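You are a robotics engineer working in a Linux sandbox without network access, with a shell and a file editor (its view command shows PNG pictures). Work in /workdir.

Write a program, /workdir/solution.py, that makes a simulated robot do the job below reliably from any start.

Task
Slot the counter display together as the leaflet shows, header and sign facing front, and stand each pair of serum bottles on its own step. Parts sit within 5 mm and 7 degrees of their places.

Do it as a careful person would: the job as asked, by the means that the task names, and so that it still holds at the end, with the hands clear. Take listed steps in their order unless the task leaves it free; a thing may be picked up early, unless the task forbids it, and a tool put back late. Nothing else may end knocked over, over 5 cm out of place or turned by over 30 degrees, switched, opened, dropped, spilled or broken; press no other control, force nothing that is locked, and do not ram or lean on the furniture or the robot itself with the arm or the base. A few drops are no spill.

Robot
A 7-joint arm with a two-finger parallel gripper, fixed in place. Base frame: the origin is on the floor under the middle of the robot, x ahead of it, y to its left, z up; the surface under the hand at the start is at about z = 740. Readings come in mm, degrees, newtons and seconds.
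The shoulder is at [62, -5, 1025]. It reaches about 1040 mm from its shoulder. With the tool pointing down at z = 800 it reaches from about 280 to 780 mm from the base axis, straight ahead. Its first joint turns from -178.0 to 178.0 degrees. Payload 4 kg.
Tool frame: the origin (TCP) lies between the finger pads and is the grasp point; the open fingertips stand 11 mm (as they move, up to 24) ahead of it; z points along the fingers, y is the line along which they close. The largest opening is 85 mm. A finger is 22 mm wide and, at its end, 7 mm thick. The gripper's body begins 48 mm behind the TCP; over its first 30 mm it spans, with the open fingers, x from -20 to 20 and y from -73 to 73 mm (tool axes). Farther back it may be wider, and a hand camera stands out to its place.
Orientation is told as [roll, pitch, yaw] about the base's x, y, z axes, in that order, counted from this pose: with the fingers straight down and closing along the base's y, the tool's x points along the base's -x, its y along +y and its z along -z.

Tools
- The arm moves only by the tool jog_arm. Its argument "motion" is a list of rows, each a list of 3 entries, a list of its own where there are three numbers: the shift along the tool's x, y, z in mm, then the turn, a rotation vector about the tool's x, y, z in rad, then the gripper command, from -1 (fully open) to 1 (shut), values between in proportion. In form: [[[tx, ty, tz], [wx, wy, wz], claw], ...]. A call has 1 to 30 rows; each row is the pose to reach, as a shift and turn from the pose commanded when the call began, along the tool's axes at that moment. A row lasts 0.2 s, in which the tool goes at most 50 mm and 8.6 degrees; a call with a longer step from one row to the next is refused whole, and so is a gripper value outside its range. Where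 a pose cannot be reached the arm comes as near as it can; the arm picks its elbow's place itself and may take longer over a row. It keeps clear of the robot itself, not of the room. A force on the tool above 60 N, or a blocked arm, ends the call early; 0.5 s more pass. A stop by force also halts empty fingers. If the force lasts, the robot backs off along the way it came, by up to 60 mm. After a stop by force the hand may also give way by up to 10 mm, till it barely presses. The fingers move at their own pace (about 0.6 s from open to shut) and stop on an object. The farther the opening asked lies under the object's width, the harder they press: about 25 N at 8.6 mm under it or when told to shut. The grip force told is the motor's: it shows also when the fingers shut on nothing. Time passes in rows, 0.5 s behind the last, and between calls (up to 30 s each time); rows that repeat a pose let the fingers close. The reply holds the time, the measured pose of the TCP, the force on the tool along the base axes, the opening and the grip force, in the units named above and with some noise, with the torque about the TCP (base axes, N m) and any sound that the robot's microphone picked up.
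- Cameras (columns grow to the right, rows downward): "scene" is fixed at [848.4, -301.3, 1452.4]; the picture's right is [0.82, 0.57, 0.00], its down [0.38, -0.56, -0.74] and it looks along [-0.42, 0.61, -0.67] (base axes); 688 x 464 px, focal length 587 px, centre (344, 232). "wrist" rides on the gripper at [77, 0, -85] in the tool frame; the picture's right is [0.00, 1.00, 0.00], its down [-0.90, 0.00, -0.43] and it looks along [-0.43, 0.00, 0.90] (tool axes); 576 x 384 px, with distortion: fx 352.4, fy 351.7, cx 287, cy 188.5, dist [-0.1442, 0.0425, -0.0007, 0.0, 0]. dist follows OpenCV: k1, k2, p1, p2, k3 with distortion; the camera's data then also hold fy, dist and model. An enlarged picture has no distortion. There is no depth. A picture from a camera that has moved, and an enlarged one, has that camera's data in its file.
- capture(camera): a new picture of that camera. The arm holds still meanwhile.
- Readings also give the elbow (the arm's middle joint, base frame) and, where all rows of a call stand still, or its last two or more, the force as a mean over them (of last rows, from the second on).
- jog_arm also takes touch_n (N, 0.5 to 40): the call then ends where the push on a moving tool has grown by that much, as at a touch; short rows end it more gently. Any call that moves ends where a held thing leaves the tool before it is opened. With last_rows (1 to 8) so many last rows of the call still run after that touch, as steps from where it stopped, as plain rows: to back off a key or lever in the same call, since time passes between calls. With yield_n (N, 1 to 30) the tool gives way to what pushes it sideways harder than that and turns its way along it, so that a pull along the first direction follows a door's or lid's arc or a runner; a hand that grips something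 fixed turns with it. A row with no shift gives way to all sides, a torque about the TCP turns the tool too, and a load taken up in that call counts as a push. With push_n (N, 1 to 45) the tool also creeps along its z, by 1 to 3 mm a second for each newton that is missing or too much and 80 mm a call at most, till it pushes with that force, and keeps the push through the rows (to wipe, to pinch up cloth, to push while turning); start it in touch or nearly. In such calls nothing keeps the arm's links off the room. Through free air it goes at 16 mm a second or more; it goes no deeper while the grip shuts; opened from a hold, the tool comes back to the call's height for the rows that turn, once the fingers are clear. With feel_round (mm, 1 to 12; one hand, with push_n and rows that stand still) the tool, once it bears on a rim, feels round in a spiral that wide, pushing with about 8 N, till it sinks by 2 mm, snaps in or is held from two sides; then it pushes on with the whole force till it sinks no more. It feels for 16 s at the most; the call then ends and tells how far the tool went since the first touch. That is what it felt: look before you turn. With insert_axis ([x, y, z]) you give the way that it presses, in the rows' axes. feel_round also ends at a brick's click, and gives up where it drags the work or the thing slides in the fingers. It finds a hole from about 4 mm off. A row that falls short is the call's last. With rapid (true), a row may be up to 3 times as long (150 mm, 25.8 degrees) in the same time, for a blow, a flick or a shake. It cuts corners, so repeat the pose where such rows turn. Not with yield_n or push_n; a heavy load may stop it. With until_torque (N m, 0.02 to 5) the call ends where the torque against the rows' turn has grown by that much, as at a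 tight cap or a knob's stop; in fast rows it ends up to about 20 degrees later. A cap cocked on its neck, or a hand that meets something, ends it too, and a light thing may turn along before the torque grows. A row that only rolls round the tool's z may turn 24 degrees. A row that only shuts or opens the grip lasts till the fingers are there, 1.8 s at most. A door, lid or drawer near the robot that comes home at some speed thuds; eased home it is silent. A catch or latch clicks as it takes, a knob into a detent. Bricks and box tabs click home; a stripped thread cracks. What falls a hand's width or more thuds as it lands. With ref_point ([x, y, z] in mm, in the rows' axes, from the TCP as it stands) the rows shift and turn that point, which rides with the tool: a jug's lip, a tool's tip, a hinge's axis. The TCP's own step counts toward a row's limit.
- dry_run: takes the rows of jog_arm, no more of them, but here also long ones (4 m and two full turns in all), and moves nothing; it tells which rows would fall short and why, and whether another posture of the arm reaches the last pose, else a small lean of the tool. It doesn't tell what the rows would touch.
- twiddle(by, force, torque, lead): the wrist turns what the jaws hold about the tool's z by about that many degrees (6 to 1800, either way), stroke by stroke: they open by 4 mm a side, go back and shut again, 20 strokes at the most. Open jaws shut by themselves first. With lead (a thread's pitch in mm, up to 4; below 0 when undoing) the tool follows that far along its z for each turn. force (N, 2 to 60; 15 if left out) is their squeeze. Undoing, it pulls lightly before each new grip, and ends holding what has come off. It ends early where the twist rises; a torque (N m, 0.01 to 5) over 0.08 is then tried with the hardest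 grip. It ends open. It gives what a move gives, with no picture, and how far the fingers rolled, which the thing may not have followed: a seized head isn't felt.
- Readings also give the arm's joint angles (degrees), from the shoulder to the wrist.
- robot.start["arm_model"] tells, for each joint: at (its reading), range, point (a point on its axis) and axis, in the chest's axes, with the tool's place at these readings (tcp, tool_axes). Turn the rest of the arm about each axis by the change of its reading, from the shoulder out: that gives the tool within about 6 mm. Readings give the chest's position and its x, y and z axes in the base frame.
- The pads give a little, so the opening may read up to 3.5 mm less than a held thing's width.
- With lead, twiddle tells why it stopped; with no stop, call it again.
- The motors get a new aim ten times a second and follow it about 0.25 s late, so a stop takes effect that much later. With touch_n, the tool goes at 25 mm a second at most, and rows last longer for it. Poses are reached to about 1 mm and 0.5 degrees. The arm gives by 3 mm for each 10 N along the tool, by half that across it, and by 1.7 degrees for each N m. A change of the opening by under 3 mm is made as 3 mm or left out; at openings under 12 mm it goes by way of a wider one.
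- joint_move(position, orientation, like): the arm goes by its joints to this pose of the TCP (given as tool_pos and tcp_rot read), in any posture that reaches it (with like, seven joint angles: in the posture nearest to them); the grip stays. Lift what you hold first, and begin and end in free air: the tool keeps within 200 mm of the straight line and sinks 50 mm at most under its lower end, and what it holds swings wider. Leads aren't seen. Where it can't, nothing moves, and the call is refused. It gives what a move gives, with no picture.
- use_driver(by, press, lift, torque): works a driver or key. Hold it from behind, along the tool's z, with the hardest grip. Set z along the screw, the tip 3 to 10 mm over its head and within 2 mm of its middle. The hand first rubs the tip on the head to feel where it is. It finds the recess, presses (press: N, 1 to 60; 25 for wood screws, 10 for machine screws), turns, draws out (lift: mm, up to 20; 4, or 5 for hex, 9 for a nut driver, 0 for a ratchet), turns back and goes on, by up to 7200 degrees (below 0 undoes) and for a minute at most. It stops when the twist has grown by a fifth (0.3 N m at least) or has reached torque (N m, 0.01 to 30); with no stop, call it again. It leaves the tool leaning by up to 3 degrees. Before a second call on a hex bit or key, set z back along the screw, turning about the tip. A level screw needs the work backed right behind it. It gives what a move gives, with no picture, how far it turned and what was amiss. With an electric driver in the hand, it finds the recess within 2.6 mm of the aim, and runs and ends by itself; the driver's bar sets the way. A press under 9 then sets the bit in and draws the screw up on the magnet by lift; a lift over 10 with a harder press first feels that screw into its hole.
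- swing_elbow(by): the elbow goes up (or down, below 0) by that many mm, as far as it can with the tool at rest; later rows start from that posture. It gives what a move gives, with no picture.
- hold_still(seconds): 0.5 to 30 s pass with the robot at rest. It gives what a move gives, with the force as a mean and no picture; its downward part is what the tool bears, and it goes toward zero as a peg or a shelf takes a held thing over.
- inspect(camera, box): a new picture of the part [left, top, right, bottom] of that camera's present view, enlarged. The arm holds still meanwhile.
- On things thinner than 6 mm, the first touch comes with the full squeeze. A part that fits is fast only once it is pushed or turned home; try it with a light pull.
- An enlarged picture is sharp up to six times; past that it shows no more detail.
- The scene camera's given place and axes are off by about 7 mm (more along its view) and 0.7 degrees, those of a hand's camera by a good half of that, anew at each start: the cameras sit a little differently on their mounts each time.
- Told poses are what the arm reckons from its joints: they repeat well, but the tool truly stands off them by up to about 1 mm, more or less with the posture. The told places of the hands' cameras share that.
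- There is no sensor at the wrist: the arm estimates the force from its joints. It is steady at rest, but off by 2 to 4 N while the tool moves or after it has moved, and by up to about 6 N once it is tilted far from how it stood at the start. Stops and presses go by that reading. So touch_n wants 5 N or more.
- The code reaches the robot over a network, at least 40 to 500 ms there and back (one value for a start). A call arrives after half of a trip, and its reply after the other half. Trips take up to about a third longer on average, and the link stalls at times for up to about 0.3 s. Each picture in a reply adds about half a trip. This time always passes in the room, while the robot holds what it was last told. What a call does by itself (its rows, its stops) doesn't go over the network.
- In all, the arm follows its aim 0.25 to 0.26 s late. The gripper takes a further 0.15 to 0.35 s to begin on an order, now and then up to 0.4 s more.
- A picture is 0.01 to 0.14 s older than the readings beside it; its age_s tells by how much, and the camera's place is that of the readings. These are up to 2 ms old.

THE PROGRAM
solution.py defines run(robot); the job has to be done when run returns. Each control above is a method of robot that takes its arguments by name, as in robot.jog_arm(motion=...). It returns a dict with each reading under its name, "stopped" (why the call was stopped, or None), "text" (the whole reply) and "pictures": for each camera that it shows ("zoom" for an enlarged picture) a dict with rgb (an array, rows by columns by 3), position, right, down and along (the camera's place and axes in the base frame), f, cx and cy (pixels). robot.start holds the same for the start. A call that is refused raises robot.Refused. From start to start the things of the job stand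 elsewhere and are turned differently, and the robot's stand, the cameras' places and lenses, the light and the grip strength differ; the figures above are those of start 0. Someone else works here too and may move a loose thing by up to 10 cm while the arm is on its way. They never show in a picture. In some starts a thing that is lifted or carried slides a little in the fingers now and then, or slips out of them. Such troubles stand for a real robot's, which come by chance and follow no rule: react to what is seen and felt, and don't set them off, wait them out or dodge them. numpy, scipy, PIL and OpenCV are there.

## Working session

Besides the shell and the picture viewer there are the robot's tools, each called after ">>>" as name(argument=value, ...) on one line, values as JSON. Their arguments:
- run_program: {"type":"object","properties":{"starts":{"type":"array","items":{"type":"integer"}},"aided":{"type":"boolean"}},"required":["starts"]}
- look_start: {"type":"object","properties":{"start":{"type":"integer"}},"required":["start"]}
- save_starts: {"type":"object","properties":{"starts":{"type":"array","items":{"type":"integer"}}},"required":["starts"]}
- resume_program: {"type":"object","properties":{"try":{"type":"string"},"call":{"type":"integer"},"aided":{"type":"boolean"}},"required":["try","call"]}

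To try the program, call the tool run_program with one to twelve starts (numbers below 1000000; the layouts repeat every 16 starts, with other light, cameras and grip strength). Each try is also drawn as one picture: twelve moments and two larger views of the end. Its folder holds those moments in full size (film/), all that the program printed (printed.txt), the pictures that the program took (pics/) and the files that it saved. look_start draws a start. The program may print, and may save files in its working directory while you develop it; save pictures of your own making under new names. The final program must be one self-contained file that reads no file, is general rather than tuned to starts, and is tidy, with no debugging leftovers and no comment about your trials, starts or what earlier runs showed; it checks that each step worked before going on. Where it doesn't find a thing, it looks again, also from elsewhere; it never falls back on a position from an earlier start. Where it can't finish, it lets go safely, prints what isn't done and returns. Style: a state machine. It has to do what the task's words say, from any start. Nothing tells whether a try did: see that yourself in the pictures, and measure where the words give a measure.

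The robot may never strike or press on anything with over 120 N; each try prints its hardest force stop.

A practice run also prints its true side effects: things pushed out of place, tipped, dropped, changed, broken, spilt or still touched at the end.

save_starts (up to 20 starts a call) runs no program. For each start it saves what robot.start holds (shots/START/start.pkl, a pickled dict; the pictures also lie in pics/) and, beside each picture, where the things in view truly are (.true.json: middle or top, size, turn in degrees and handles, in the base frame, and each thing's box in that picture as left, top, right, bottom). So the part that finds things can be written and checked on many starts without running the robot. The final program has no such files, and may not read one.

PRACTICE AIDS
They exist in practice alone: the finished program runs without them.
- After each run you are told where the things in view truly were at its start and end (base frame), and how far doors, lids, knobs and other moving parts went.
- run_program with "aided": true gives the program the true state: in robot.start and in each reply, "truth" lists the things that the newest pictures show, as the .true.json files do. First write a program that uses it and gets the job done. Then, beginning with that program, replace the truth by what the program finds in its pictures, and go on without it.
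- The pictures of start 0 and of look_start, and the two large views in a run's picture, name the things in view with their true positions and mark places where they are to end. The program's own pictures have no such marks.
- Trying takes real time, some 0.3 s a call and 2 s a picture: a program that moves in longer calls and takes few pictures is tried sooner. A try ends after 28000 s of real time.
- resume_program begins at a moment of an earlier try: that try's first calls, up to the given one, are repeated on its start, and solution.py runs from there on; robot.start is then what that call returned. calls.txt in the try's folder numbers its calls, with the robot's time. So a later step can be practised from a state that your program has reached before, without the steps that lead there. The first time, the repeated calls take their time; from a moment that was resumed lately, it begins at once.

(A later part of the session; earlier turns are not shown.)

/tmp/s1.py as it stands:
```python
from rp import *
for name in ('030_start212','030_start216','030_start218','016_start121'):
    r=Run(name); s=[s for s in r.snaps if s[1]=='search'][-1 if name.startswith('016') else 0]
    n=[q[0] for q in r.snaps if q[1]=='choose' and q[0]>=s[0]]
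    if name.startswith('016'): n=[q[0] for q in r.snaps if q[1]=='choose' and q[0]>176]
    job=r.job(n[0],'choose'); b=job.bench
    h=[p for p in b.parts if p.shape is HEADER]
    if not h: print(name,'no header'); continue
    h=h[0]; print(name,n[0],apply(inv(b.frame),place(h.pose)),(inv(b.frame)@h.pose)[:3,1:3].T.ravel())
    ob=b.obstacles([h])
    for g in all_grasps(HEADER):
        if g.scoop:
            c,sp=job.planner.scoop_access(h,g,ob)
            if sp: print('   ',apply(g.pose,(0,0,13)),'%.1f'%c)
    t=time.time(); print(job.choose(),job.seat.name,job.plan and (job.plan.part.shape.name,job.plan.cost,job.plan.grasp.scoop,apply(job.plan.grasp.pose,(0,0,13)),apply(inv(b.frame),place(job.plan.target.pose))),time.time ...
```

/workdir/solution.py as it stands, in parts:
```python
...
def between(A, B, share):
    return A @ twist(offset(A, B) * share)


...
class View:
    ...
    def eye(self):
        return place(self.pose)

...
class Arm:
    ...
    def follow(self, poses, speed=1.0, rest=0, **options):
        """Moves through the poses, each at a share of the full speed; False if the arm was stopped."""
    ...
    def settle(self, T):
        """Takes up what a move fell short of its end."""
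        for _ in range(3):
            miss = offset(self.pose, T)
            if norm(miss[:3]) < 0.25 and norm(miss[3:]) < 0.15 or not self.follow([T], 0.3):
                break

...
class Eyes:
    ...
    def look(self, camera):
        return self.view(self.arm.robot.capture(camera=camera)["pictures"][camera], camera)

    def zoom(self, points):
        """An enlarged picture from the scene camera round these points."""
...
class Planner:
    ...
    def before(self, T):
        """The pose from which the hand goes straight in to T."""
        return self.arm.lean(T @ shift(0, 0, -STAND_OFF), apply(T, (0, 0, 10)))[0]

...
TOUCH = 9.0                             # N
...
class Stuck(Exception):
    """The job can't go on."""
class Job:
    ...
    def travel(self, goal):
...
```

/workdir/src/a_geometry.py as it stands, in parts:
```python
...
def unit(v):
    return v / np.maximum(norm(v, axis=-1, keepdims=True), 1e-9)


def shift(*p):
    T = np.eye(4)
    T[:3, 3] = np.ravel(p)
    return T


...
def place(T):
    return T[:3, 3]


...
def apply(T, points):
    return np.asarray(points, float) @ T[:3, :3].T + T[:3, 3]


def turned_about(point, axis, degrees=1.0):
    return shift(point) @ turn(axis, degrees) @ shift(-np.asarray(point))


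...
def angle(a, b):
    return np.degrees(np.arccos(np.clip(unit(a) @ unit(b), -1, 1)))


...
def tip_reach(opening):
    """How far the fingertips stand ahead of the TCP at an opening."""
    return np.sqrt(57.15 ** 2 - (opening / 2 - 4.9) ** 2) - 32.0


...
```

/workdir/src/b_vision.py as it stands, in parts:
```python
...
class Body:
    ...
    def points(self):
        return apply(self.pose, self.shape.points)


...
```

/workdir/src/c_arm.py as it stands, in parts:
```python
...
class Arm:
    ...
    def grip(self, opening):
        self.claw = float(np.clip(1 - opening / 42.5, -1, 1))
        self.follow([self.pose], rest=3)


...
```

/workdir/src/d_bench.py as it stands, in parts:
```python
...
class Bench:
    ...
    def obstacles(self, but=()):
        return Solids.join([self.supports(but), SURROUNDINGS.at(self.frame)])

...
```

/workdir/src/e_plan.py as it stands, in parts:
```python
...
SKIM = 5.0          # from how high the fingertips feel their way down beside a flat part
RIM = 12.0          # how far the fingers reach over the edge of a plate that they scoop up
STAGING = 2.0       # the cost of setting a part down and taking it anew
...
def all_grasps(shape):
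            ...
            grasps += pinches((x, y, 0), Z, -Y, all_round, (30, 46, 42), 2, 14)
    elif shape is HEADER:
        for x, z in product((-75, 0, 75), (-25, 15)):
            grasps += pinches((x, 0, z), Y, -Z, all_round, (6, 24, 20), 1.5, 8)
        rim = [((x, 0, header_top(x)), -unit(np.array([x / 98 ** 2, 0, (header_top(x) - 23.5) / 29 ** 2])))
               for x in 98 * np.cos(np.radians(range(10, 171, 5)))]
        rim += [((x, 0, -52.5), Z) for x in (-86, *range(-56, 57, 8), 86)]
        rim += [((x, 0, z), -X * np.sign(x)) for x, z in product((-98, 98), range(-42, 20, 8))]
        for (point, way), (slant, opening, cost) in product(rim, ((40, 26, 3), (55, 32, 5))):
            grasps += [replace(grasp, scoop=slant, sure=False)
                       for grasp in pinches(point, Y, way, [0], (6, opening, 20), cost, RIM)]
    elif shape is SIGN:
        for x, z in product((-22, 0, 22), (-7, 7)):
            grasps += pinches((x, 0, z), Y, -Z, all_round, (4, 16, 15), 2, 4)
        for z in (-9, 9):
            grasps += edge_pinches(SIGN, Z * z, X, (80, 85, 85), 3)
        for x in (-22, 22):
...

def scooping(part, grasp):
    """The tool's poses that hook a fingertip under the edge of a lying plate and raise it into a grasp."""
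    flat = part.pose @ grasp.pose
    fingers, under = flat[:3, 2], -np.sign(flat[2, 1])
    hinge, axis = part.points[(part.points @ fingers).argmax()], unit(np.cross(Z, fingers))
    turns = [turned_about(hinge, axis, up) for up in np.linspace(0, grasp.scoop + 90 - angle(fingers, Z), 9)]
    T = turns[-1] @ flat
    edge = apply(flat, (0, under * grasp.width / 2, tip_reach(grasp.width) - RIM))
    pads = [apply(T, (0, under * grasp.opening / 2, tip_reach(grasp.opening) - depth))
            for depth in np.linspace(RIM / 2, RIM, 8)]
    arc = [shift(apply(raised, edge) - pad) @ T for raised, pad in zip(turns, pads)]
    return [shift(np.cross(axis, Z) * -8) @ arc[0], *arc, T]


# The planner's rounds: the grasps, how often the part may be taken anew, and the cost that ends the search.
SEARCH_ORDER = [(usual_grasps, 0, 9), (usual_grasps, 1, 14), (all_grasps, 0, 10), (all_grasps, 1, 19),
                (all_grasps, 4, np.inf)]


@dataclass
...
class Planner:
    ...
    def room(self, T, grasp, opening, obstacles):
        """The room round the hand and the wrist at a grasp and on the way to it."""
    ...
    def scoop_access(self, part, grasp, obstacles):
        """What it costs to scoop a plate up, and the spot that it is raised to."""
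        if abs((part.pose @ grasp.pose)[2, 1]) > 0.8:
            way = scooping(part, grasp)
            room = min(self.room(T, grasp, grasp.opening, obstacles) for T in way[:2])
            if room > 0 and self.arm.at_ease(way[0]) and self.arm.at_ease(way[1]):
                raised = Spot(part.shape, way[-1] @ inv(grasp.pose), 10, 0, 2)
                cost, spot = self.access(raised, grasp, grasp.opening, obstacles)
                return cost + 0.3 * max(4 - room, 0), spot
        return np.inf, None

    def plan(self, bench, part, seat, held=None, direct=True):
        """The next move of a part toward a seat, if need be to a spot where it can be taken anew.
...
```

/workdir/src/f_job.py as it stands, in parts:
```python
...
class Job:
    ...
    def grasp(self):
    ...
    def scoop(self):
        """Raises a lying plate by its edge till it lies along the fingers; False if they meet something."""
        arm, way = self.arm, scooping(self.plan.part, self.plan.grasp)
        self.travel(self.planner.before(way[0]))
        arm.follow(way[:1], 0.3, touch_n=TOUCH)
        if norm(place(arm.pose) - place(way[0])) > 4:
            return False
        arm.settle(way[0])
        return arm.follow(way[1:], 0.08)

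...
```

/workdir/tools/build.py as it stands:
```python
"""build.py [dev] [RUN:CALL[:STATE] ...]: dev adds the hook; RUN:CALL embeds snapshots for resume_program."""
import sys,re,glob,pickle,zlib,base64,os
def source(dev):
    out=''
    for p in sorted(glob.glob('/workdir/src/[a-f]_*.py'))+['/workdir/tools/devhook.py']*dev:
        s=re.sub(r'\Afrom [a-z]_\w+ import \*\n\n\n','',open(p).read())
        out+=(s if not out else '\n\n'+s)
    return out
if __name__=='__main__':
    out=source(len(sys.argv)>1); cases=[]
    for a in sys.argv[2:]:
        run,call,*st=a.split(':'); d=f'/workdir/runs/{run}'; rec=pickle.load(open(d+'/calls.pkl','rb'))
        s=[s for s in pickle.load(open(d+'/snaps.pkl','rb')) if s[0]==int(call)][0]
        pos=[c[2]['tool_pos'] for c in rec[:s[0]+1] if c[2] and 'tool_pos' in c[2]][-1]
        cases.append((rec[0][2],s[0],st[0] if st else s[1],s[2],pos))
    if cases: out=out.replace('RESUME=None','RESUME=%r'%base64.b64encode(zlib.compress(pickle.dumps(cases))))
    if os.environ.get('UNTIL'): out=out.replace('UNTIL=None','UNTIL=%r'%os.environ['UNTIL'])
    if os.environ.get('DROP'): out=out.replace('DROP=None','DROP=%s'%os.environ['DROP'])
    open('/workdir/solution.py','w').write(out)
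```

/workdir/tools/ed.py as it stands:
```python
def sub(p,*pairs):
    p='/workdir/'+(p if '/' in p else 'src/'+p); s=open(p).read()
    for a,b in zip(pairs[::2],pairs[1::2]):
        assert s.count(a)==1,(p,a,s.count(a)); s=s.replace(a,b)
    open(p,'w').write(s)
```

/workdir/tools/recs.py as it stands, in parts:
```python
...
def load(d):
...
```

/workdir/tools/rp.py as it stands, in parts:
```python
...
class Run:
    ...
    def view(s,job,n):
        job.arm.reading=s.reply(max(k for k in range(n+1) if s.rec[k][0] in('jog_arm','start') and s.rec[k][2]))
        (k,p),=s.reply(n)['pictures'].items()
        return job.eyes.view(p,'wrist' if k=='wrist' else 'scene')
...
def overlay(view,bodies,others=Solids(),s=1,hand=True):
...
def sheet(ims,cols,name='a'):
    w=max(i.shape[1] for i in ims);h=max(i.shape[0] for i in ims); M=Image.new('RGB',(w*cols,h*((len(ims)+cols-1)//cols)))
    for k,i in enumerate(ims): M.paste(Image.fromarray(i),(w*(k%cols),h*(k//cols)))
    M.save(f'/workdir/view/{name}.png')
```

```bash
cd /workdir && cut -c1-200 runs/033_start218/log.txt
```

```text
189 0s choose>approach header cost 11.2 to '' lean 0.0 0.0 tilt 35 8 w6 at(-160.0 -85.6 52.5)t0 cpu30
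189 298s approach>grasp  fit 1772/0.89 err(2.3 -1.2 -1.0) tilt 85/85
193 317s grasp>search w 32.0 scoop
203 331s search>choose missing [] head(-154.0 -51.3 22.7)t85 err(1.7 0.4 -0.2) tilt 0/0
212 331s choose>approach header cost 11.9 to '' lean 0.0 0.0 tilt 35 8 w6 at(-160.0 -85.6 52.5)t0 cpu29
212 368s approach>grasp  fit 1753/0.86 err(1.6 -0.4 -0.5) tilt 85/85
216 388s grasp>search w 32.0 scoop
226 402s search>choose missing [] sign(-312.9 -84.2 20.9)t0 pink(86.9 -168.4 31.3)t0 pink(-90.3 -181.9 31.2)t0 head(-155.5 -52.2 21.5)t85 err(1.0 -0.7 -1.3) tilt 0/0
235 402s choose>approach header cost 14.0 to '' lean 0.0 0.0 tilt 35 8 w6 at(-160.0 -85.6 52.5)t0 cpu30
235 440s approach>grasp  fit 1754/0.88 err(0.9 -1.3 -1.0) tilt 85/85
239 460s grasp>search w 32.0 scoop
249 474s search>choose missing [] sign(-312.5 -83.9 21.2)t0 pink(87.1 -168.2 31.1)t0 purp(-28.8 -168.5 31.5)t0 head(-157.0 -50.7 21.8)t85 err(1.1 -0.5 -0.8) tilt 0/0
258 474s choose>approach header cost 12.7 to '' lean 0.0 0.0 tilt 35 48 w6 at(-219.9 -85.6 52.5)t0 cpu30
258 511s approach>grasp  fit 1983/0.85 err(1.4 -1.5 -0.8) tilt 85/85
262 536s grasp>search w 32.0 scoop
272 550s search>choose missing [] head(-157.2 -49.4 22.9)t85 err(1.0 -0.2 0.4) tilt 0/0
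281 550s choose>approach header cost 13.4 to '' lean 0.0 0.0 tilt 35 48 w6 at(-219.9 -85.6 52.5)t0 cpu30
281 585s approach>grasp  fit 1661/0.90 err(1.1 -0.5 -1.1) tilt 85/85
285 610s grasp>search w 32.0 scoop
295 624s search>choose missing [] head(-157.3 -49.2 22.0)t85 err(1.4 0.0 -0.5) tilt 0/0
304 624s choose>approach header cost 14.6 to '' lean 0.0 0.0 tilt 50 0 w6 at(-159.9 -100.1 98.0)t90 cpu31
304 663s approach>grasp  fit 1596/0.87 err(0.5 -0.2 -0.7) tilt 85/85
308 686s grasp>search w 25.9 scoop
318 698s search>choose missing [] head(-153.9 -45.2 23.0)t85 err(0.8 -0.5 0.4) tilt 0/0
327 698s choose>approach header cost 15.0 to '' lean 0.0 0.0 tilt 35 0 w6 at(-159.9 -100.1 98.0)t90 cpu28
327 736s approach>grasp  fit 1363/0.96 err(0.4 -0.6 -0.9) tilt 85/85
331 762s grasp>search w 32.0 scoop
341 776s search>choose missing [] head(-153.7 -42.6 22.9)t85 err(1.1 0.0 -0.3) tilt 0/0
350 776s choose>approach header cost 15.8 to '' lean 0.0 0.0 tilt 35 0 w6 at(-159.9 -100.1 98.0)t90 cpu31
350 814s approach>grasp  fit 1692/0.88 err(0.7 -0.1 -0.2) tilt 85/85
354 840s grasp>search w 32.0 scoop
364 854s search>choose missing [] head(-152.6 -39.9 22.3)t85 err(1.7 -0.1 -0.9) tilt 0/0
373 854s choose>approach header cost 17.7 to '' lean 0.0 0.0 tilt 35 6 w6 at(-160.0 -85.6 52.5)t0 cpu29
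373 890s approach>grasp  fit 1767/0.87 err(1.8 -0.0 -0.7) tilt 85/85
377 908s grasp>search w 32.0 scoop
387 923s search>choose missing [] head(-153.6 -39.2 22.8)t85 err(0.9 -0.1 0.1) tilt 0/0
396 923s choose>approach header cost 17.9 to '' lean 0.0 0.0 tilt 35 0 w6 at(-159.9 -100.1 98.0)t90 cpu31
396 957s approach>grasp  fit 1687/0.90 err(0.1 -0.8 -0.6) tilt 85/85
400 957s grasp>EXC w 31.7 scoop
```

```bash
cd /workdir && cat > /tmp/s3.py <<'E'
from rp import *
r=Run('033_start218')
for a,z in ((193,203),(308,318),(331,341)):
  job=r.job(a,'grasp'); b=job.bench; w=scooping(job.plan.part,job.plan.grasp); print('grasp',apply(job.plan.grasp.pose,(0,0,13)),job.plan.grasp.scoop,[place(T).round(1) for T in (w[0],w[1],w[-1])])
  for n in range(a+1,z+1):
    k,arg,rep=r.rec[n]
    h=[t for t in rep['truth'] if 'header' in t['name']]
    print(n,k,len(arg.get('motion',[])),rep.get('tool_pos'),rep.get('width'),rep.get('ft_force'),str(rep['stopped'])[:30],[(t['centre'],t['yaw'],t['tilt'],t['foot_top_z']) for t in h], [l for l in rep['text'].split('\n') if l.startswith('heard')])
E
PYTHONPATH=tools:$PYTHONPATH python /tmp/s3.py | cut -c1-200
```

```text
grasp [-41.43   0.    49.9 ] 55 [array([454.2, 420.3, 793.3]), array([453.2, 428.2, 793.3]), array([449.7, 465.1, 873.9])]
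194 jog_arm 5 [458.2, 391.5, 834.1] 32.3 [0.8, 1.7, 0.4] None [([481.0, 487.0, 771.0], 15.0, 85, [758.0, 784.0])] []
195 jog_arm 5 [453.8, 420.5, 793.5] 32.3 [1.4, 2.4, 0.9] None [([481.0, 487.0, 771.0], 15.0, 85, [758.0, 784.0])] []
196 jog_arm 1 [454.0, 420.1, 793.3] 32.3 [2.0, 2.6, -0.6] None [([481.0, 487.0, 771.0], 15.0, 85, [758.0, 784.0])] []
197 jog_arm 1 [454.6, 420.3, 793.5] 32.3 [1.9, 1.2, 0.3] None [([481.0, 487.0, 771.0], 15.0, 85, [758.0, 784.0])] []
198 jog_arm 1 [454.8, 420.4, 793.1] 32.3 [1.6, 1.2, 0.8] None [([481.0, 487.0, 771.0], 15.0, 85, [758.0, 784.0])] []
199 jog_arm 30 [447.7, 463.9, 869.5] 32.3 [3.2, -0.4, 0.4] None [([481.0, 488.0, 771.0], 15.0, 85, [758.0, 784.0])] []
200 jog_arm 2 [449.6, 464.4, 873.6] 32.3 [1.9, 1.2, -0.7] None [([481.0, 488.0, 771.0], 15.0, 85, [758.0, 784.0])] []
201 jog_arm 4 [449.6, 464.5, 873.6] 0.0 [2.1, 1.0, -0.6] None [([481.0, 488.0, 771.0], 15.0, 85, [758.0, 784.0])] []
202 jog_arm 4 [449.6, 464.5, 873.6] 32.0 [1.9, 1.2, -0.5] None [([481.0, 488.0, 771.0], 15.0, 85, [758.0, 784.0])] []
203 jog_arm 3 [453.1, 436.3, 914.6] 32.0 [2.3, 1.0, -0.1] None [([481.0, 488.0, 771.0], 15.0, 85, [758.0, 784.0])] []
grasp [-98.12   0.   -42.  ] 40 [array([362.7, 505.6, 780.1]), array([370.5, 507.5, 780.1]), array([409.3, 516.4, 906.6])]
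309 jog_arm 5 [326.1, 494.7, 812.1] 25.6 [2.9, 1.0, -0.4] None [([481.0, 492.0, 771.0], 14.0, 85, [758.0, 784.0])] []
310 jog_arm 5 [363.1, 505.6, 779.9] 25.6 [1.8, 1.3, -0.1] None [([481.0, 492.0, 771.0], 14.0, 85, [758.0, 784.0])] []
311 jog_arm 1 [362.3, 506.0, 780.4] 25.6 [2.1, 1.0, -1.2] None [([481.0, 492.0, 771.0], 14.0, 85, [758.0, 784.0])] []
312 jog_arm 1 [362.5, 506.2, 780.5] 25.6 [1.3, 1.7, 0.2] None [([481.0, 492.0, 771.0], 14.0, 85, [758.0, 784.0])] []
313 jog_arm 1 [363.1, 504.5, 779.6] 25.6 [0.0, 0.1, -0.1] None [([481.0, 492.0, 771.0], 14.0, 85, [758.0, 784.0])] []
314 jog_arm 30 [386.9, 512.0, 865.6] 25.6 [0.6, 2.0, 0.1] None [([487.0, 492.0, 771.0], 14.0, 85, [758.0, 784.0])] []
315 jog_arm 15 [408.6, 516.7, 905.7] 25.6 [-3.2, 0.7, 1.5] None [([487.0, 492.0, 771.0], 14.0, 85, [758.0, 784.0])] []
316 jog_arm 4 [408.6, 516.7, 905.7] 0.0 [-3.3, 0.8, 1.5] None [([487.0, 492.0, 771.0], 14.0, 85, [758.0, 784.0])] []
317 jog_arm 4 [408.6, 516.7, 905.7] 25.9 [-3.2, 0.7, 1.4] None [([487.0, 492.0, 771.0], 14.0, 85, [758.0, 784.0])] []
318 jog_arm 3 [371.2, 506.9, 937.4] 25.9 [1.0, 1.0, -0.5] None [([487.0, 492.0, 771.0], 14.0, 85, [758.0, 784.0])] []
grasp [-98.12   0.    14.  ] 55 [array([390. , 453.8, 786.7]), array([397.7, 455.8, 786.7]), array([475.5, 474.1, 944.9])]
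332 jog_arm 7 [362.1, 446.8, 828.0] 32.6 [1.2, -0.5, 2.2] None [([487.0, 492.0, 771.0], 14.0, 85, [758.0, 784.0])] []
333 jog_arm 5 [390.0, 453.4, 786.4] 32.3 [0.8, 0.3, 0.0] None [([487.0, 492.0, 771.0], 14.0, 85, [758.0, 784.0])] []
334 jog_arm 1 [389.9, 453.5, 786.5] 32.3 [1.7, 0.4, -0.5] None [([487.0, 492.0, 771.0], 14.0, 85, [758.0, 784.0])] []
335 jog_arm 1 [389.9, 453.5, 786.5] 32.3 [1.6, 0.3, -0.3] None [([487.0, 492.0, 771.0], 14.0, 85, [758.0, 784.0])] []
336 jog_arm 1 [390.1, 453.4, 786.4] 32.3 [1.0, -1.6, 0.7] None [([487.0, 492.0, 771.0], 14.0, 85, [758.0, 784.0])] []
337 jog_arm 30 [416.0, 461.8, 872.2] 32.6 [1.8, 1.3, -1.1] None [([489.0, 494.0, 771.0], 14.0, 85, [758.0, 784.0])] []
338 jog_arm 30 [475.3, 474.1, 945.0] 32.6 [1.2, 1.3, 0.4] None [([489.0, 494.0, 771.0], 14.0, 85, [758.0, 784.0])] []
339 jog_arm 4 [475.3, 474.3, 944.6] 0.0 [0.7, 0.9, 1.0] None [([489.0, 494.0, 771.0], 14.0, 85, [758.0, 784.0])] []
340 jog_arm 4 [475.3, 474.3, 944.6] 32.0 [0.7, 0.9, 1.0] None [([489.0, 494.0, 771.0], 14.0, 85, [758.0, 784.0])] []
341 jog_arm 3 [447.4, 467.0, 986.2] 32.0 [2.1, 1.2, -0.5] None [([489.0, 494.0, 771.0], 14.0, 85, [758.0, 784.0])] []
```

```bash
cd /workdir && UNTIL=bottle python tools/build.py dev 033_start218:308 && cat >> solution.py <<'E'
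def _scoop(self):
    arm, way = self.arm, scooping(self.plan.part, self.plan.grasp)
    self.travel(self.planner.before(way[0]))
    arm.follow(way[:1], 0.3, touch_n=TOUCH); arm.settle(way[0])
    for T in [way[0],between(way[0],way[1],.5),way[1]]+[between(way[1],way[2],s) for s in (.15,.3,.5,.75,1)]:
        arm.follow([T],.08); p=apply(arm.pose,(0,0,22))
        self.eyes.zoom(p+np.r_[np.eye(3),-np.eye(3)]*30); self.eyes.look('wrist')
    raise Stuck('test')
Job.scoop=_scoop
E
```

```text
(no output)
```

>>> resume_program(try="033_start218", call=308, aided=true)

```text
start 218: the program ran to its end; ended at 683 s after 31 calls; force stops 0; side effects: none; picture: runs/034_start218/film.png
truly, at the start (base frame, mm): display side middle [454.0, 468.0, 824.0], turned -45.0 degrees; display side middle [412.0, 511.0, 824.0], turned -45.0 degrees; display step middle [853.0, 288.0, 763.0], turned -45.0 degrees; serum bottle middle [570.0, 239.0, 782.0], turned -20.0 degrees; serum bottle middle [436.0, 355.0, 782.0], turned 142.0 degrees; display step middle [797.0, 231.0, 763.0], turned -45.0 degrees; serum bottle middle [652.0, 157.0, 782.0], turned 30.0 degrees; serum bottle middle [529.0, 280.0, 782.0], turned -45.0 degrees; display step middle [740.0, 175.0, 763.0], turned -45.0 degrees; serum bottle middle [488.0, 321.0, 782.0], turned -70.0 degrees; serum bottle middle [611.0, 198.0, 782.0], turned 5.0 degrees; display header middle [503.0, 645.0, 800.0], turned -45.0 degrees; display sign middle [348.0, 581.0, 769.0], turned -45.0 degrees
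truly, at the end (base frame, mm): display side middle [684.0, 369.0, 830.0], turned -45.0 degrees; display side middle [585.0, 468.0, 830.0], turned -45.0 degrees; display step middle [666.0, 450.0, 867.0], turned -45.0 degrees; serum bottle middle [570.0, 236.0, 782.0], turned -20.0 degrees; serum bottle middle [436.0, 352.0, 782.0], turned 142.0 degrees; display step middle [628.0, 413.0, 837.0], turned -45.0 degrees; serum bottle middle [652.0, 154.0, 782.0], turned 30.0 degrees; serum bottle middle [529.0, 277.0, 782.0], turned -45.0 degrees; display step middle [591.0, 375.0, 807.0], turned -44.0 degrees; serum bottle middle [488.0, 318.0, 782.0], turned -70.0 degrees; serum bottle middle [611.0, 195.0, 782.0], turned 5.0 degrees; display header middle [485.0, 493.0, 771.0], turned 14.0 degrees; display sign middle [349.0, 579.0, 769.0], turned -45.0 degrees; display plinth middle [628.0, 413.0, 761.0], turned -45.0 degrees; display work board middle [600.0, 385.0, 750.0], turned -45.0 degrees; display leaflet middle [890.0, 527.0, 873.0], turned -51.0 degrees
Stopped: test
Not done: header, left purple bottle, right purple bottle, left yellow bottle, right yellow bottle, left pink bottle, right pink bottle, sign
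```

```bash
cd /workdir && cat > /tmp/s4.py <<'E'
from rp import *
r=Run('034_start218'); job=r.job(308,'grasp'); ims=[]
for n in range(309,len(r.rec)):
    k,arg,rep=r.rec[n]
    if k=='inspect':
        h=[t for t in rep['truth'] if 'header' in t['name']]; v=r.view(job,n); print(n,job.arm.reading['tool_pos'],[(t['centre'],t['yaw'],t['tilt'],t['foot_top_z']) for t in h])
        ims.append(overlay(v,[job.plan.part],hand=True))
    if k=='capture' and len(ims) in(3,6): ims.append(overlay(r.view(job,n),[job.plan.part],hand=True))
sheet(ims[:9],3)
E
PYTHONPATH=tools:$PYTHONPATH python /tmp/s4.py | cut -c1-200
```

```text
315 [361.9, 505.1, 780.8] [([481.0, 492.0, 771.0], 14.0, 85, [758.0, 784.0])]
318 [366.7, 506.6, 779.4] [([481.0, 492.0, 771.0], 14.0, 85, [758.0, 784.0])]
321 [371.0, 508.1, 779.8] [([482.0, 492.0, 771.0], 14.0, 85, [758.0, 784.0])]
324 [370.5, 507.1, 783.2] [([482.0, 492.0, 772.0], 14.0, 86, [760.0, 783.0])]
327 [370.8, 508.2, 785.4] [([483.0, 493.0, 772.0], 14.0, 86, [762.0, 783.0])]
330 [370.0, 506.9, 789.3] [([484.0, 492.0, 774.0], 14.0, 87, [765.0, 782.0])]
333 [370.5, 508.0, 793.0] [([485.0, 493.0, 775.0], 14.0, 88, [769.0, 781.0])]
336 [370.4, 507.9, 798.3] [([485.0, 493.0, 771.0], 14.0, 85, [758.0, 784.0])]
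```

View /workdir/view/a.png

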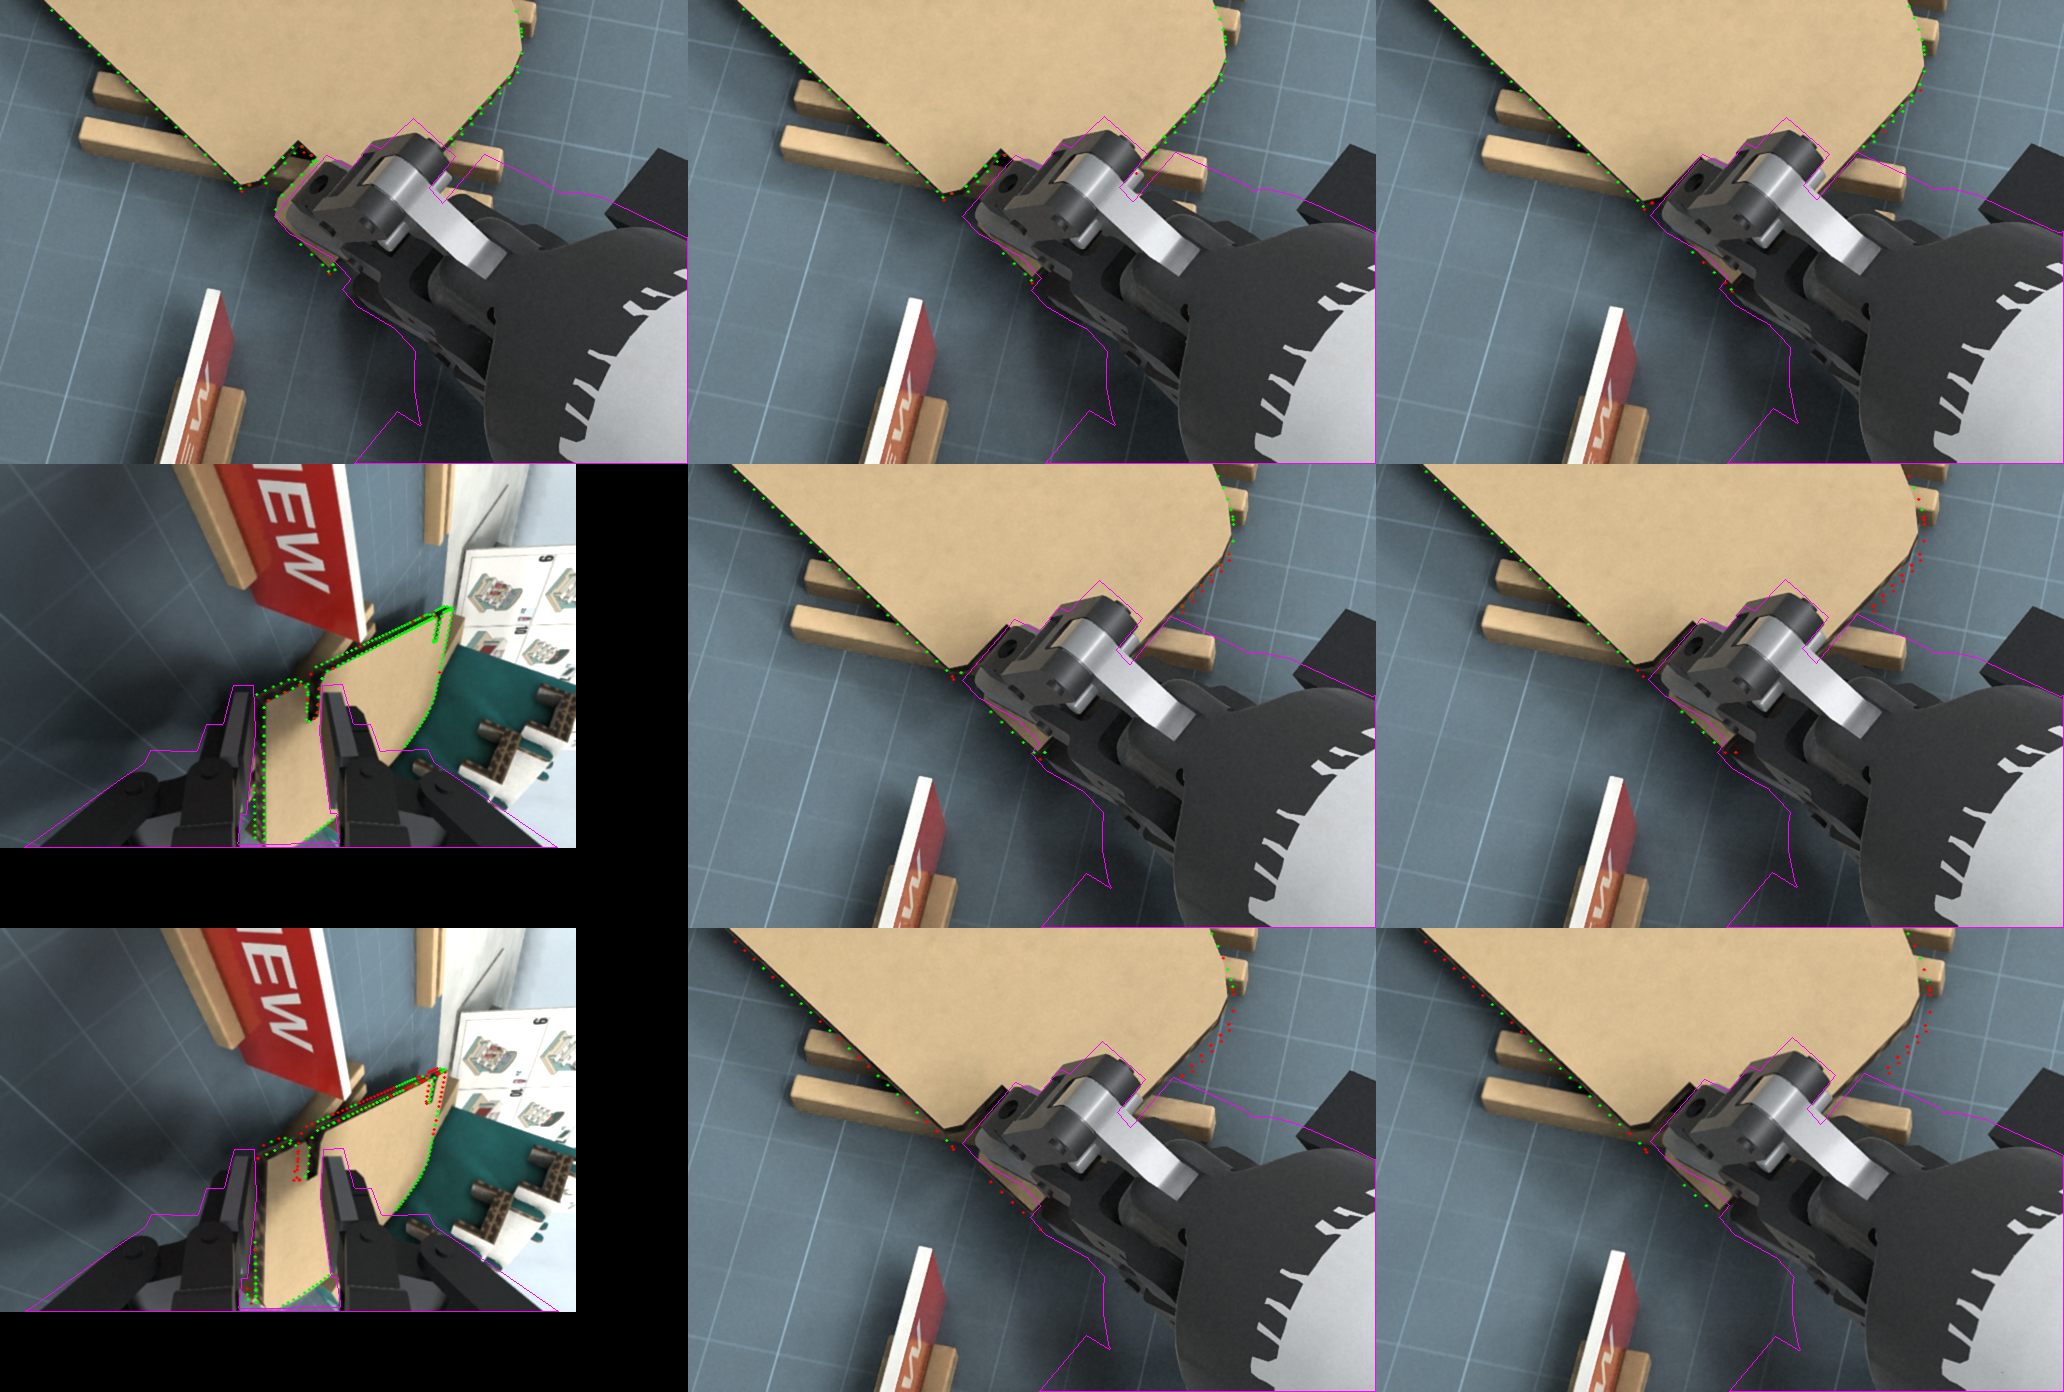

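```bash
cd /workdir && cat > /tmp/e5.py <<'E'
import re
s=open('src/e_plan.py').read()
a=s.index('def scooping('); z=s.index("# The planner's rounds")
s=s[:a]+'''def scooping(part, grasp):
    """The tool's poses that hook a fingertip under the edge of a lying plate and raise it into a grasp.

    The finger keeps going in as it rises, lest the edge slide off it.
    """
    flat = part.pose @ grasp.pose
    fingers, under = flat[:3, 2], -np.sign(flat[2, 1])
    hinge, inward = part.points[(part.points @ fingers).argmax()], unit(fingers * [1, 1, 0])
    shares = np.linspace(0, 1, 9)
    turns = [turned_about(hinge, np.cross(Z, inward), up) for up in shares * (grasp.scoop + 90 - angle(fingers, Z))]
    T = turns[-1] @ flat
    edge = apply(flat, (0, under * grasp.width / 2, tip_reach(grasp.width) - RIM))
    pads = [apply(T, (0, under * grasp.opening / 2, tip_reach(grasp.opening) - depth))
            for depth in 6 + 16 * np.cbrt(shares[:-1])]
    arc = [shift(apply(raised, edge) - pad + 3 * inward) @ T for raised, pad in zip(turns, pads)]
    return [shift(-10 * inward) @ arc[0], *arc, shift(3 * inward) @ T @ shift(0, 0, 22 - RIM)]


'''+s[z:]
open('src/e_plan.py','w').write(s)
from ed import sub
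sub('src/f_job.py','arm.follow(way[1:], 0.08)','arm.follow(way[1:], 0.12)')
E
PYTHONPATH=tools:$PYTHONPATH python /tmp/e5.py;  PYTHONPATH=tools:$PYTHONPATH python /tmp/s1.py | cut -c1-200 | grep -v "^   "; UNTIL=bottle python tools/build.py dev 030_start218:189 030_start212:166
```

```text
030_start212 166 [-252.17   22.42   14.19] [-0.   -0.    1.   -0.01 -1.   -0.  ]
State.APPROACH header ('header', np.float64(8.816833463940661), 40, array([ 0.  ,  0.  , 52.62]), array([-160.01,  -85.36,   52.5 ])) 47.772560119628906
030_start216 166 [-252.83   22.49   13.91] [-0.    0.    1.    0.01 -1.    0.  ]
State.APPROACH header ('header', np.float64(8.90650095818383), 40, array([ 0.  ,  0.  , 52.62]), array([-159.64,  -85.39,   52.5 ])) 46.35775685310364
030_start218 189 [-154.03  -53.22   22.22] [-0.1  -0.    0.99  0.86 -0.5   0.09]
State.APPROACH header ('header', np.float64(11.088355215609655), 55, array([-41.43,   0.  ,  49.9 ]), array([-159.98,  -85.63,   52.5 ])) 32.65156388282776
016_start121 186 [184.15 155.45  49.76] [-0.75  0.66  0.04  0.11  0.06  0.99]
State.APPROACH header ('header', np.float64(5.155717481665314), 0.0, array([-49.14,   0.  ,  10.65]), array([  1.79,  89.22, 162.74])) 0.6510162353515625
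```

>>> resume_program(try="030_start218", call=189, aided=true)

```text
start 218: the program ran to its end; ended at 771 s after 205 calls; force stops 0; side effects: none; picture: runs/035_start218/film.png
truly, at the start (base frame, mm): display side middle [454.0, 468.0, 824.0], turned -45.0 degrees; display side middle [412.0, 511.0, 824.0], turned -45.0 degrees; display step middle [853.0, 288.0, 763.0], turned -45.0 degrees; serum bottle middle [570.0, 239.0, 782.0], turned -20.0 degrees; serum bottle middle [436.0, 355.0, 782.0], turned 142.0 degrees; display step middle [797.0, 231.0, 763.0], turned -45.0 degrees; serum bottle middle [652.0, 157.0, 782.0], turned 30.0 degrees; serum bottle middle [529.0, 280.0, 782.0], turned -45.0 degrees; display step middle [740.0, 175.0, 763.0], turned -45.0 degrees; serum bottle middle [488.0, 321.0, 782.0], turned -70.0 degrees; serum bottle middle [611.0, 198.0, 782.0], turned 5.0 degrees; display header middle [503.0, 645.0, 800.0], turned -45.0 degrees; display sign middle [348.0, 581.0, 769.0], turned -45.0 degrees
truly, at the end (base frame, mm): display side middle [685.0, 368.0, 830.0], turned -45.0 degrees; display side middle [585.0, 467.0, 830.0], turned -45.0 degrees; display step middle [667.0, 449.0, 867.0], turned -45.0 degrees; serum bottle middle [570.0, 236.0, 782.0], turned -20.0 degrees; serum bottle middle [435.0, 351.0, 782.0], turned 142.0 degrees; display step middle [629.0, 412.0, 837.0], turned -45.0 degrees; serum bottle middle [652.0, 154.0, 782.0], turned 30.0 degrees; serum bottle middle [529.0, 277.0, 782.0], turned -45.0 degrees; display step middle [592.0, 374.0, 807.0], turned -45.0 degrees; serum bottle middle [488.0, 318.0, 782.0], turned -70.0 degrees; serum bottle middle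 [611.0, 195.0, 782.0], turned 5.0 degrees; display header middle [692.0, 474.0, 912.0], turned -45.0 degrees; display sign middle [346.0, 583.0, 769.0], turned -45.0 degrees; display plinth middle [628.0, 412.0, 761.0], turned -45.0 degrees; display work board middle [599.0, 384.0, 750.0], turned -45.0 degrees; display leaflet middle [890.0, 527.0, 873.0], turned -51.0 degrees
Not done: left purple bottle, right purple bottle, left yellow bottle, right yellow bottle, left pink bottle, right pink bottle, sign
```

```bash
cd /workdir && cut -c1-200 runs/035_start218/log.txt | head -30
```

```text
189 0s choose>approach header cost 11.1 to '' lean 0.0 0.0 tilt 35 8 w6 at(-160.0 -85.6 52.5)t0 cpu32
189 298s approach>grasp  fit 1740/0.86 err(2.3 -1.0 -0.8) tilt 85/85
193 315s grasp>search w 32.0 scoop
202 357s search>choose missing [] pink(87.2 -168.3 31.6)t0 pink(-89.9 -181.7 31.4)t0 purp(-28.8 -168.4 31.5)t0 head(-162.9 -45.5 21.1)t85 err(1.4 -0.3 -0.8) tilt 0/0 cpu42
221 357s choose>approach header cost 11.6 to '' lean 0.0 0.0 tilt 35 5 w6 at(-160.0 -85.6 52.5)t0 cpu33
221 393s approach>grasp  fit 1526/0.93 err(0.8 0.1 -0.7) tilt 85/85
225 411s grasp>search w 32.0 scoop
234 425s search>choose missing [] head(-177.5 -34.0 15.0)t90 err(-0.1 -0.8 0.0) tilt 0/0 cpu14
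243 425s choose>approach header cost 11.1 to '' lean 0.0 0.0 tilt 50 23 w6 at(-160.0 -85.6 52.5)t0 cpu30
243 463s approach>grasp  fit 1755/0.90 err(1.7 -0.3 -0.4) tilt 90/90
247 470s grasp>search w 26.2 scoop
250 485s search>choose missing [] head(-176.9 -33.7 14.9)t90 err(0.7 -0.5 0.0) tilt 0/0
259 485s choose>approach header cost 12.4 to '' lean 0.0 0.0 tilt 35 27 w6 at(-160.0 -85.6 52.5)t0 cpu33
259 520s approach>grasp  fit 1571/0.86 err(0.4 -0.8 -1.0) tilt 90/90
263 540s grasp>search w 32.0 scoop
273 554s search>choose missing [] head(-183.6 -22.6 14.3)t87 err(0.2 -0.2 0.4) tilt 0/0 cpu14
282 554s choose>approach header cost 13.6 to '' lean 0.0 0.0 tilt 50 19 w6 at(-160.0 -85.6 52.5)t0 cpu28
282 589s approach>grasp  fit 1386/0.99 err(1.4 -0.7 -0.3) tilt 87/87
286 605s grasp>search w 25.9 scoop
295 620s search>choose missing [] head(-191.7 -6.7 12.4)t87 err(0.8 -0.3 -0.5) tilt 0/0 cpu14
304 620s choose>approach header cost 13.8 to '' lean 0.0 0.0 tilt 50 0 w6 at(-159.9 -100.1 98.0)t90 cpu30
304 657s approach>grasp  fit 1193/0.92 err(-0.1 -1.1 -0.4) tilt 87/86
308 671s grasp>lift w 6.1 scoop
317 678s aim>insert slip(1.7 1.2 5.6 -0.4 1.8 0.3) fit 1226/0.80 err(-1.6 -0.7 -0.2) tilt 92/92 | base fit 1372/0.91 err(1.9 0.3 -0.8) tilt 0/0
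319 687s insert>aim stops [13.1, 13.2] left 34.6 F(1.4 -0.7 0.4) probes 7
326 687s aim>insert slip(0.1 -0.3 0.4 -0.1 -0.8 0.1) fit 1200/0.79 err(-1.4 -0.6 -0.2) tilt 89/90 | base fit 1341/0.92 err(1.5 0.2 -1.1) tilt 0/0
328 695s insert>aim stops [14.1, 14.0] left 35.4 F(1.9 -0.1 1.3) probes 6
335 695s aim>insert slip(0.0 0.1 -0.5 -0.2 -0.8 0.1) fit 1215/0.82 err(-0.9 -0.4 -1.1) tilt 89/90 | base fit 1320/0.91 err(1.6 0.1 -0.8) tilt 0/0
337 704s insert>aim stops [13.6, 13.6] left 34.6 F(1.5 0.6 -1.8) probes 5
344 704s aim>insert slip(0.2 -0.1 0.3 -1.0 -0.1 -0.4) fit 1207/0.98 err(1.8 0.0 -0.8) tilt 90/90 | base fit 1351/0.90 err(1.9 -0.0 -1.0) tilt 0/0
```

```bash
cd /workdir && cut -c1-200 runs/035_start218/log.txt | tail -n +31; cat > /tmp/s3.py <<'E'
from rp import *
r=Run('035_start218')
for a,z in ((193,200),(225,232),(247,250),(263,271),(286,293)):
  job=r.job(a,'grasp'); b=job.bench; w=scooping(job.plan.part,job.plan.grasp); print('grasp',apply(job.plan.grasp.pose,(0,0,13)),job.plan.grasp.scoop,[place(T).round(1) for T in (w[0],w[1],w[-1])], job.planner.room(w[1],job.plan.grasp,job.plan.grasp.opening,b.obstacles([job.plan.part])))
  for n in range(a+2,z+1):
    k,arg,rep=r.rec[n]
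    h=[t for t in rep['truth'] if 'header' in t['name']]
    if len(arg.get('motion',[]))>1: print(n,k,len(arg.get('motion',[])),rep.get('tool_pos'),rep.get('width'),rep.get('ft_force'),str(rep['stopped'])[:30],[(t['centre'],t['yaw'],t['tilt'],t['foot_top_z']) for t in h], [l for l in rep['text'].split('\n') if l.startswith('heard')])
E
PYTHONPATH=tools:$PYTHONPATH python /tmp/s3.py | cut -c1-200
```

```text
346 712s insert>aim stops [13.7, 13.7] left 34.9 F(1.9 -0.4 -1.1) probes 4
353 712s aim>insert slip(0.2 -0.1 -0.1 0.7 -0.2 -0.0) fit 1239/0.97 err(0.8 0.0 -0.6) tilt 90/90 | base fit 1294/0.91 err(1.5 0.2 -1.1) tilt 0/0
355 719s insert>release stops [0.6] left 0.6 F(1.3 1.1 0.9) probes 3
362 723s verify>choose misfit(-9.3 -0.9 2.4) 0.8 fit 1462/0.89 err(-2.3 -1.3 7.7) tilt 90/90
364 723s choose>approach header cost 9.2 to 'header' lean 0.0 14.75 tilt 55 35 w6
364 735s approach>grasp  fit 1386/0.88 err(-2.1 -1.3 7.4) tilt 90/90
368 744s grasp>lift w 6.1 look 113/0.63/0.44
378 752s aim>carry slip(-4.3 -0.3 7.7 -0.1 0.1 -0.1) fit 116/0.77 err(0.3 0.2 -1.3) tilt 15/15 | base fit 1690/0.95 err(1.6 0.4 -0.1) tilt 0/0
381 755s aim>insert slip(0.8 0.2 -0.5 0.2 -0.1 0.1) fit 119/0.86 err(-0.1 0.7 -1.9) tilt 15/15 | base fit 1656/0.94 err(-0.1 0.1 -0.1) tilt 0/0
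383 761s insert>release stops [15.2] left 15.2 F(1.4 1.6 2.3) probes 7
390 766s verify>choose misfit(-0.7 -0.5 1.3) 0.2 fit 902/0.83 err(-1.0 -0.6 0.9) tilt 0/0
392 766s choose>approach left purple bottle cost 1.0 to 'left purple bottle' lean 0.0 0.25 tilt 10 10 w26
grasp [-41.43   0.    49.9 ] 55 [array([454.1, 421.5, 793.4]), array([453. , 431.4, 793.4]), array([449.3, 469.7, 868.5])] 6.5987982020876155
195 jog_arm 5 [453.4, 422.1, 792.8] 32.3 [1.9, 2.1, 1.0] None [([481.0, 487.0, 771.0], 15.0, 85, [758.0, 784.0])] []
199 jog_arm 21 [449.5, 470.5, 867.9] 32.3 [0.2, 1.5, -0.6] None [([480.0, 498.0, 770.0], 12.0, 85, [757.0, 783.0])] []
200 jog_arm 4 [449.6, 470.8, 867.0] 0.0 [0.0, 1.6, 0.2] None [([480.0, 498.0, 770.0], 12.0, 85, [757.0, 783.0])] []
grasp [-25.37   0.    51.63] 55 [array([466.5, 437.2, 793.2]), array([465.2, 447.1, 793.2]), array([460.6, 487.4, 860.5])] 5.8705226924583584
227 jog_arm 5 [466.1, 437.4, 792.9] 32.3 [2.7, 1.4, 0.6] None [([480.0, 498.0, 770.0], 12.0, 85, [757.0, 783.0])] []
231 jog_arm 20 [461.2, 486.7, 859.6] 32.3 [2.3, 0.1, 0.5] None [([478.0, 517.0, 763.0], 12.0, 90, [760.0, 766.0])] []
232 jog_arm 4 [461.0, 486.8, 859.4] 0.0 [2.0, 0.7, 0.7] None [([478.0, 517.0, 763.0], 12.0, 90, [760.0, 766.0])] []
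grasp [-80.32   0.    40.24] 40 [array([406.1, 447.2, 781.2]), array([408. , 457. , 781.2]), array([416. , 497.7, 863.5])] 0.5776397402482871
249 jog_arm 5 [405.7, 441.9, 790.3] 25.9 [1.6, -0.6, 1.5] stopped in row 5: the force on [([479.0, 517.0, 763.0], 12.0, 90, [760.0, 766.0])] []
250 jog_arm 3 [398.6, 403.6, 822.0] 26.2 [1.8, 1.5, 0.1] None [([479.0, 517.0, 763.0], 12.0, 90, [760.0, 766.0])] []
grasp [-84.92   0.    38.11] 55 [array([402.3, 457.6, 782.6]), array([404.9, 467.2, 782.6]), array([422.9, 532.5, 897.9])] 1.042750167734007
265 jog_arm 5 [402.3, 457.4, 783.1] 32.3 [1.6, -0.3, -0.2] None [([479.0, 517.0, 763.0], 12.0, 90, [760.0, 766.0])] []
269 jog_arm 30 [421.3, 530.2, 893.6] 32.3 [2.5, -0.9, 0.6] None [([482.0, 529.0, 762.0], 10.0, 87, [748.0, 777.0])] []
271 jog_arm 4 [423.1, 532.8, 898.0] 0.0 [2.1, 0.1, -0.2] None [([482.0, 529.0, 762.0], 10.0, 87, [748.0, 777.0])] []
grasp [-75.11   0.    42.25] 40 [array([414.3, 460.6, 789.3]), array([416. , 470.4, 789.3]), array([422.7, 513.5, 852.1])] 5.154878319957451
288 jog_arm 5 [413.2, 460.7, 788.6] 26.2 [1.0, -0.2, 2.0] None [([482.0, 529.0, 762.0], 10.0, 87, [748.0, 777.0])] []
292 jog_arm 19 [422.2, 513.9, 852.5] 26.2 [2.9, 0.4, -0.7] None [([487.0, 546.0, 761.0], 3.0, 86, [748.0, 774.0])] []
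293 jog_arm 4 [422.2, 513.9, 852.5] 0.0 [2.9, 0.5, -0.7] None [([487.0, 546.0, 761.0], 3.0, 86, [748.0, 774.0])] []
```

```bash
cd /workdir && cat > /tmp/e6.py <<'E'
import re
s=open('src/e_plan.py').read()
a=s.index('def scooping('); z=s.index("# The planner's rounds")
s=s[:a]+'''def scooping(part, grasp):
    """The tool's poses before the edge of a lying plate, with a fingertip under it, and on the way up."""
    flat = part.pose @ grasp.pose
    fingers, under = flat[:3, 2], -np.sign(flat[2, 1])
    hinge, inward = part.points[(part.points @ fingers).argmax()], unit(fingers * [1, 1, 0])
    angles = np.linspace(0, grasp.scoop + 90 - angle(fingers, Z), 6)
    turns = [turned_about(hinge, np.cross(Z, inward), degrees) for degrees in angles]
    T = turns[-1] @ flat
    edge = apply(flat, (0, under * grasp.width / 2, tip_reach(grasp.width) - RIM))
    pad = apply(T, (0, under * grasp.opening / 2, tip_reach(grasp.opening) - RIM))
    arc = [shift(apply(raised, edge) - pad + 2 * inward) @ T for raised in turns]
    return [shift(-9 * inward) @ arc[0], *arc]


'''+s[z:]
open('src/e_plan.py','w').write(s)
from ed import sub
sub('src/e_plan.py','RIM = 12.0 ','RIM = 6.0  ','((40, 26, 3), (55, 32, 5))','((40, 22, 3), (50, 27, 5))',
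'''cost + 0.3 * max(4 - room, 0), spot''','''cost + 0.5 * max(5 - room, 0), spot''')
sub('src/f_job.py','''        return arm.follow(way[1:], 0.12)
''','''        arm.follow(way[1:2], 0.1)
        arm.grip(0)
        return arm.width > self.plan.grasp.width - 2 and arm.follow(way[2:], 0.12)
''','''"""Raises a lying plate by its edge till it lies along the fingers; False if they meet something."""''','''"""Pinches a lying plate by its edge and raises it till it lies along the fingers; False if that fails."""''')
E
PYTHONPATH=tools:$PYTHONPATH python /tmp/e6.py; cat > /tmp/ck.py <<'E'
import pickle
print([(s[0],s[1]) for s in pickle.load(open('runs/035_start218/snaps.pkl','rb')) if s[1]=='choose'])
E
python /tmp/ck.py; UNTIL=bottle python tools/build.py dev 030_start218:189 030_start212:166 035_start218:243 035_start218:282
```

```text
[(189, 'choose'), (221, 'choose'), (243, 'choose'), (259, 'choose'), (282, 'choose'), (304, 'choose'), (364, 'choose'), (392, 'choose')]
```

>>> resume_program(try="030_start218", call=189, aided=true)

```text
start 218: the program ran to its end; ended at 1146 s after 349 calls; force stops 0; side effects: none; picture: runs/036_start218/film.png
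truly, at the start (base frame, mm): display side middle [454.0, 468.0, 824.0], turned -45.0 degrees; display side middle [412.0, 511.0, 824.0], turned -45.0 degrees; display step middle [853.0, 288.0, 763.0], turned -45.0 degrees; serum bottle middle [570.0, 239.0, 782.0], turned -20.0 degrees; serum bottle middle [436.0, 355.0, 782.0], turned 142.0 degrees; display step middle [797.0, 231.0, 763.0], turned -45.0 degrees; serum bottle middle [652.0, 157.0, 782.0], turned 30.0 degrees; serum bottle middle [529.0, 280.0, 782.0], turned -45.0 degrees; display step middle [740.0, 175.0, 763.0], turned -45.0 degrees; serum bottle middle [488.0, 321.0, 782.0], turned -70.0 degrees; serum bottle middle [611.0, 198.0, 782.0], turned 5.0 degrees; display header middle [503.0, 645.0, 800.0], turned -45.0 degrees; display sign middle [348.0, 581.0, 769.0], turned -45.0 degrees
truly, at the end (base frame, mm): display side middle [684.0, 370.0, 830.0], turned -46.0 degrees; display side middle [587.0, 471.0, 830.0], turned -45.0 degrees; display step middle [668.0, 451.0, 867.0], turned -46.0 degrees; serum bottle middle [570.0, 237.0, 782.0], turned -20.0 degrees; serum bottle middle [436.0, 353.0, 782.0], turned 142.0 degrees; display step middle [629.0, 415.0, 837.0], turned -46.0 degrees; serum bottle middle [652.0, 155.0, 782.0], turned 30.0 degrees; serum bottle middle [529.0, 278.0, 782.0], turned -45.0 degrees; display step middle [591.0, 377.0, 807.0], turned -46.0 degrees; serum bottle middle [488.0, 319.0, 782.0], turned -70.0 degrees; serum bottle middle [611.0, 196.0, 782.0], turned 5.0 degrees; display header middle [431.0, 477.0, 763.0], turned 46.0 degrees; display sign middle [349.0, 580.0, 769.0], turned -45.0 degrees; display work board middle [600.0, 385.0,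 750.0], turned -45.0 degrees; display plinth middle [629.0, 414.0, 761.0], turned -45.0 degrees
Stopped: too many looks for a way to take the header
Not done: header, left purple bottle, right purple bottle, left yellow bottle, right yellow bottle, left pink bottle, right pink bottle, sign
```

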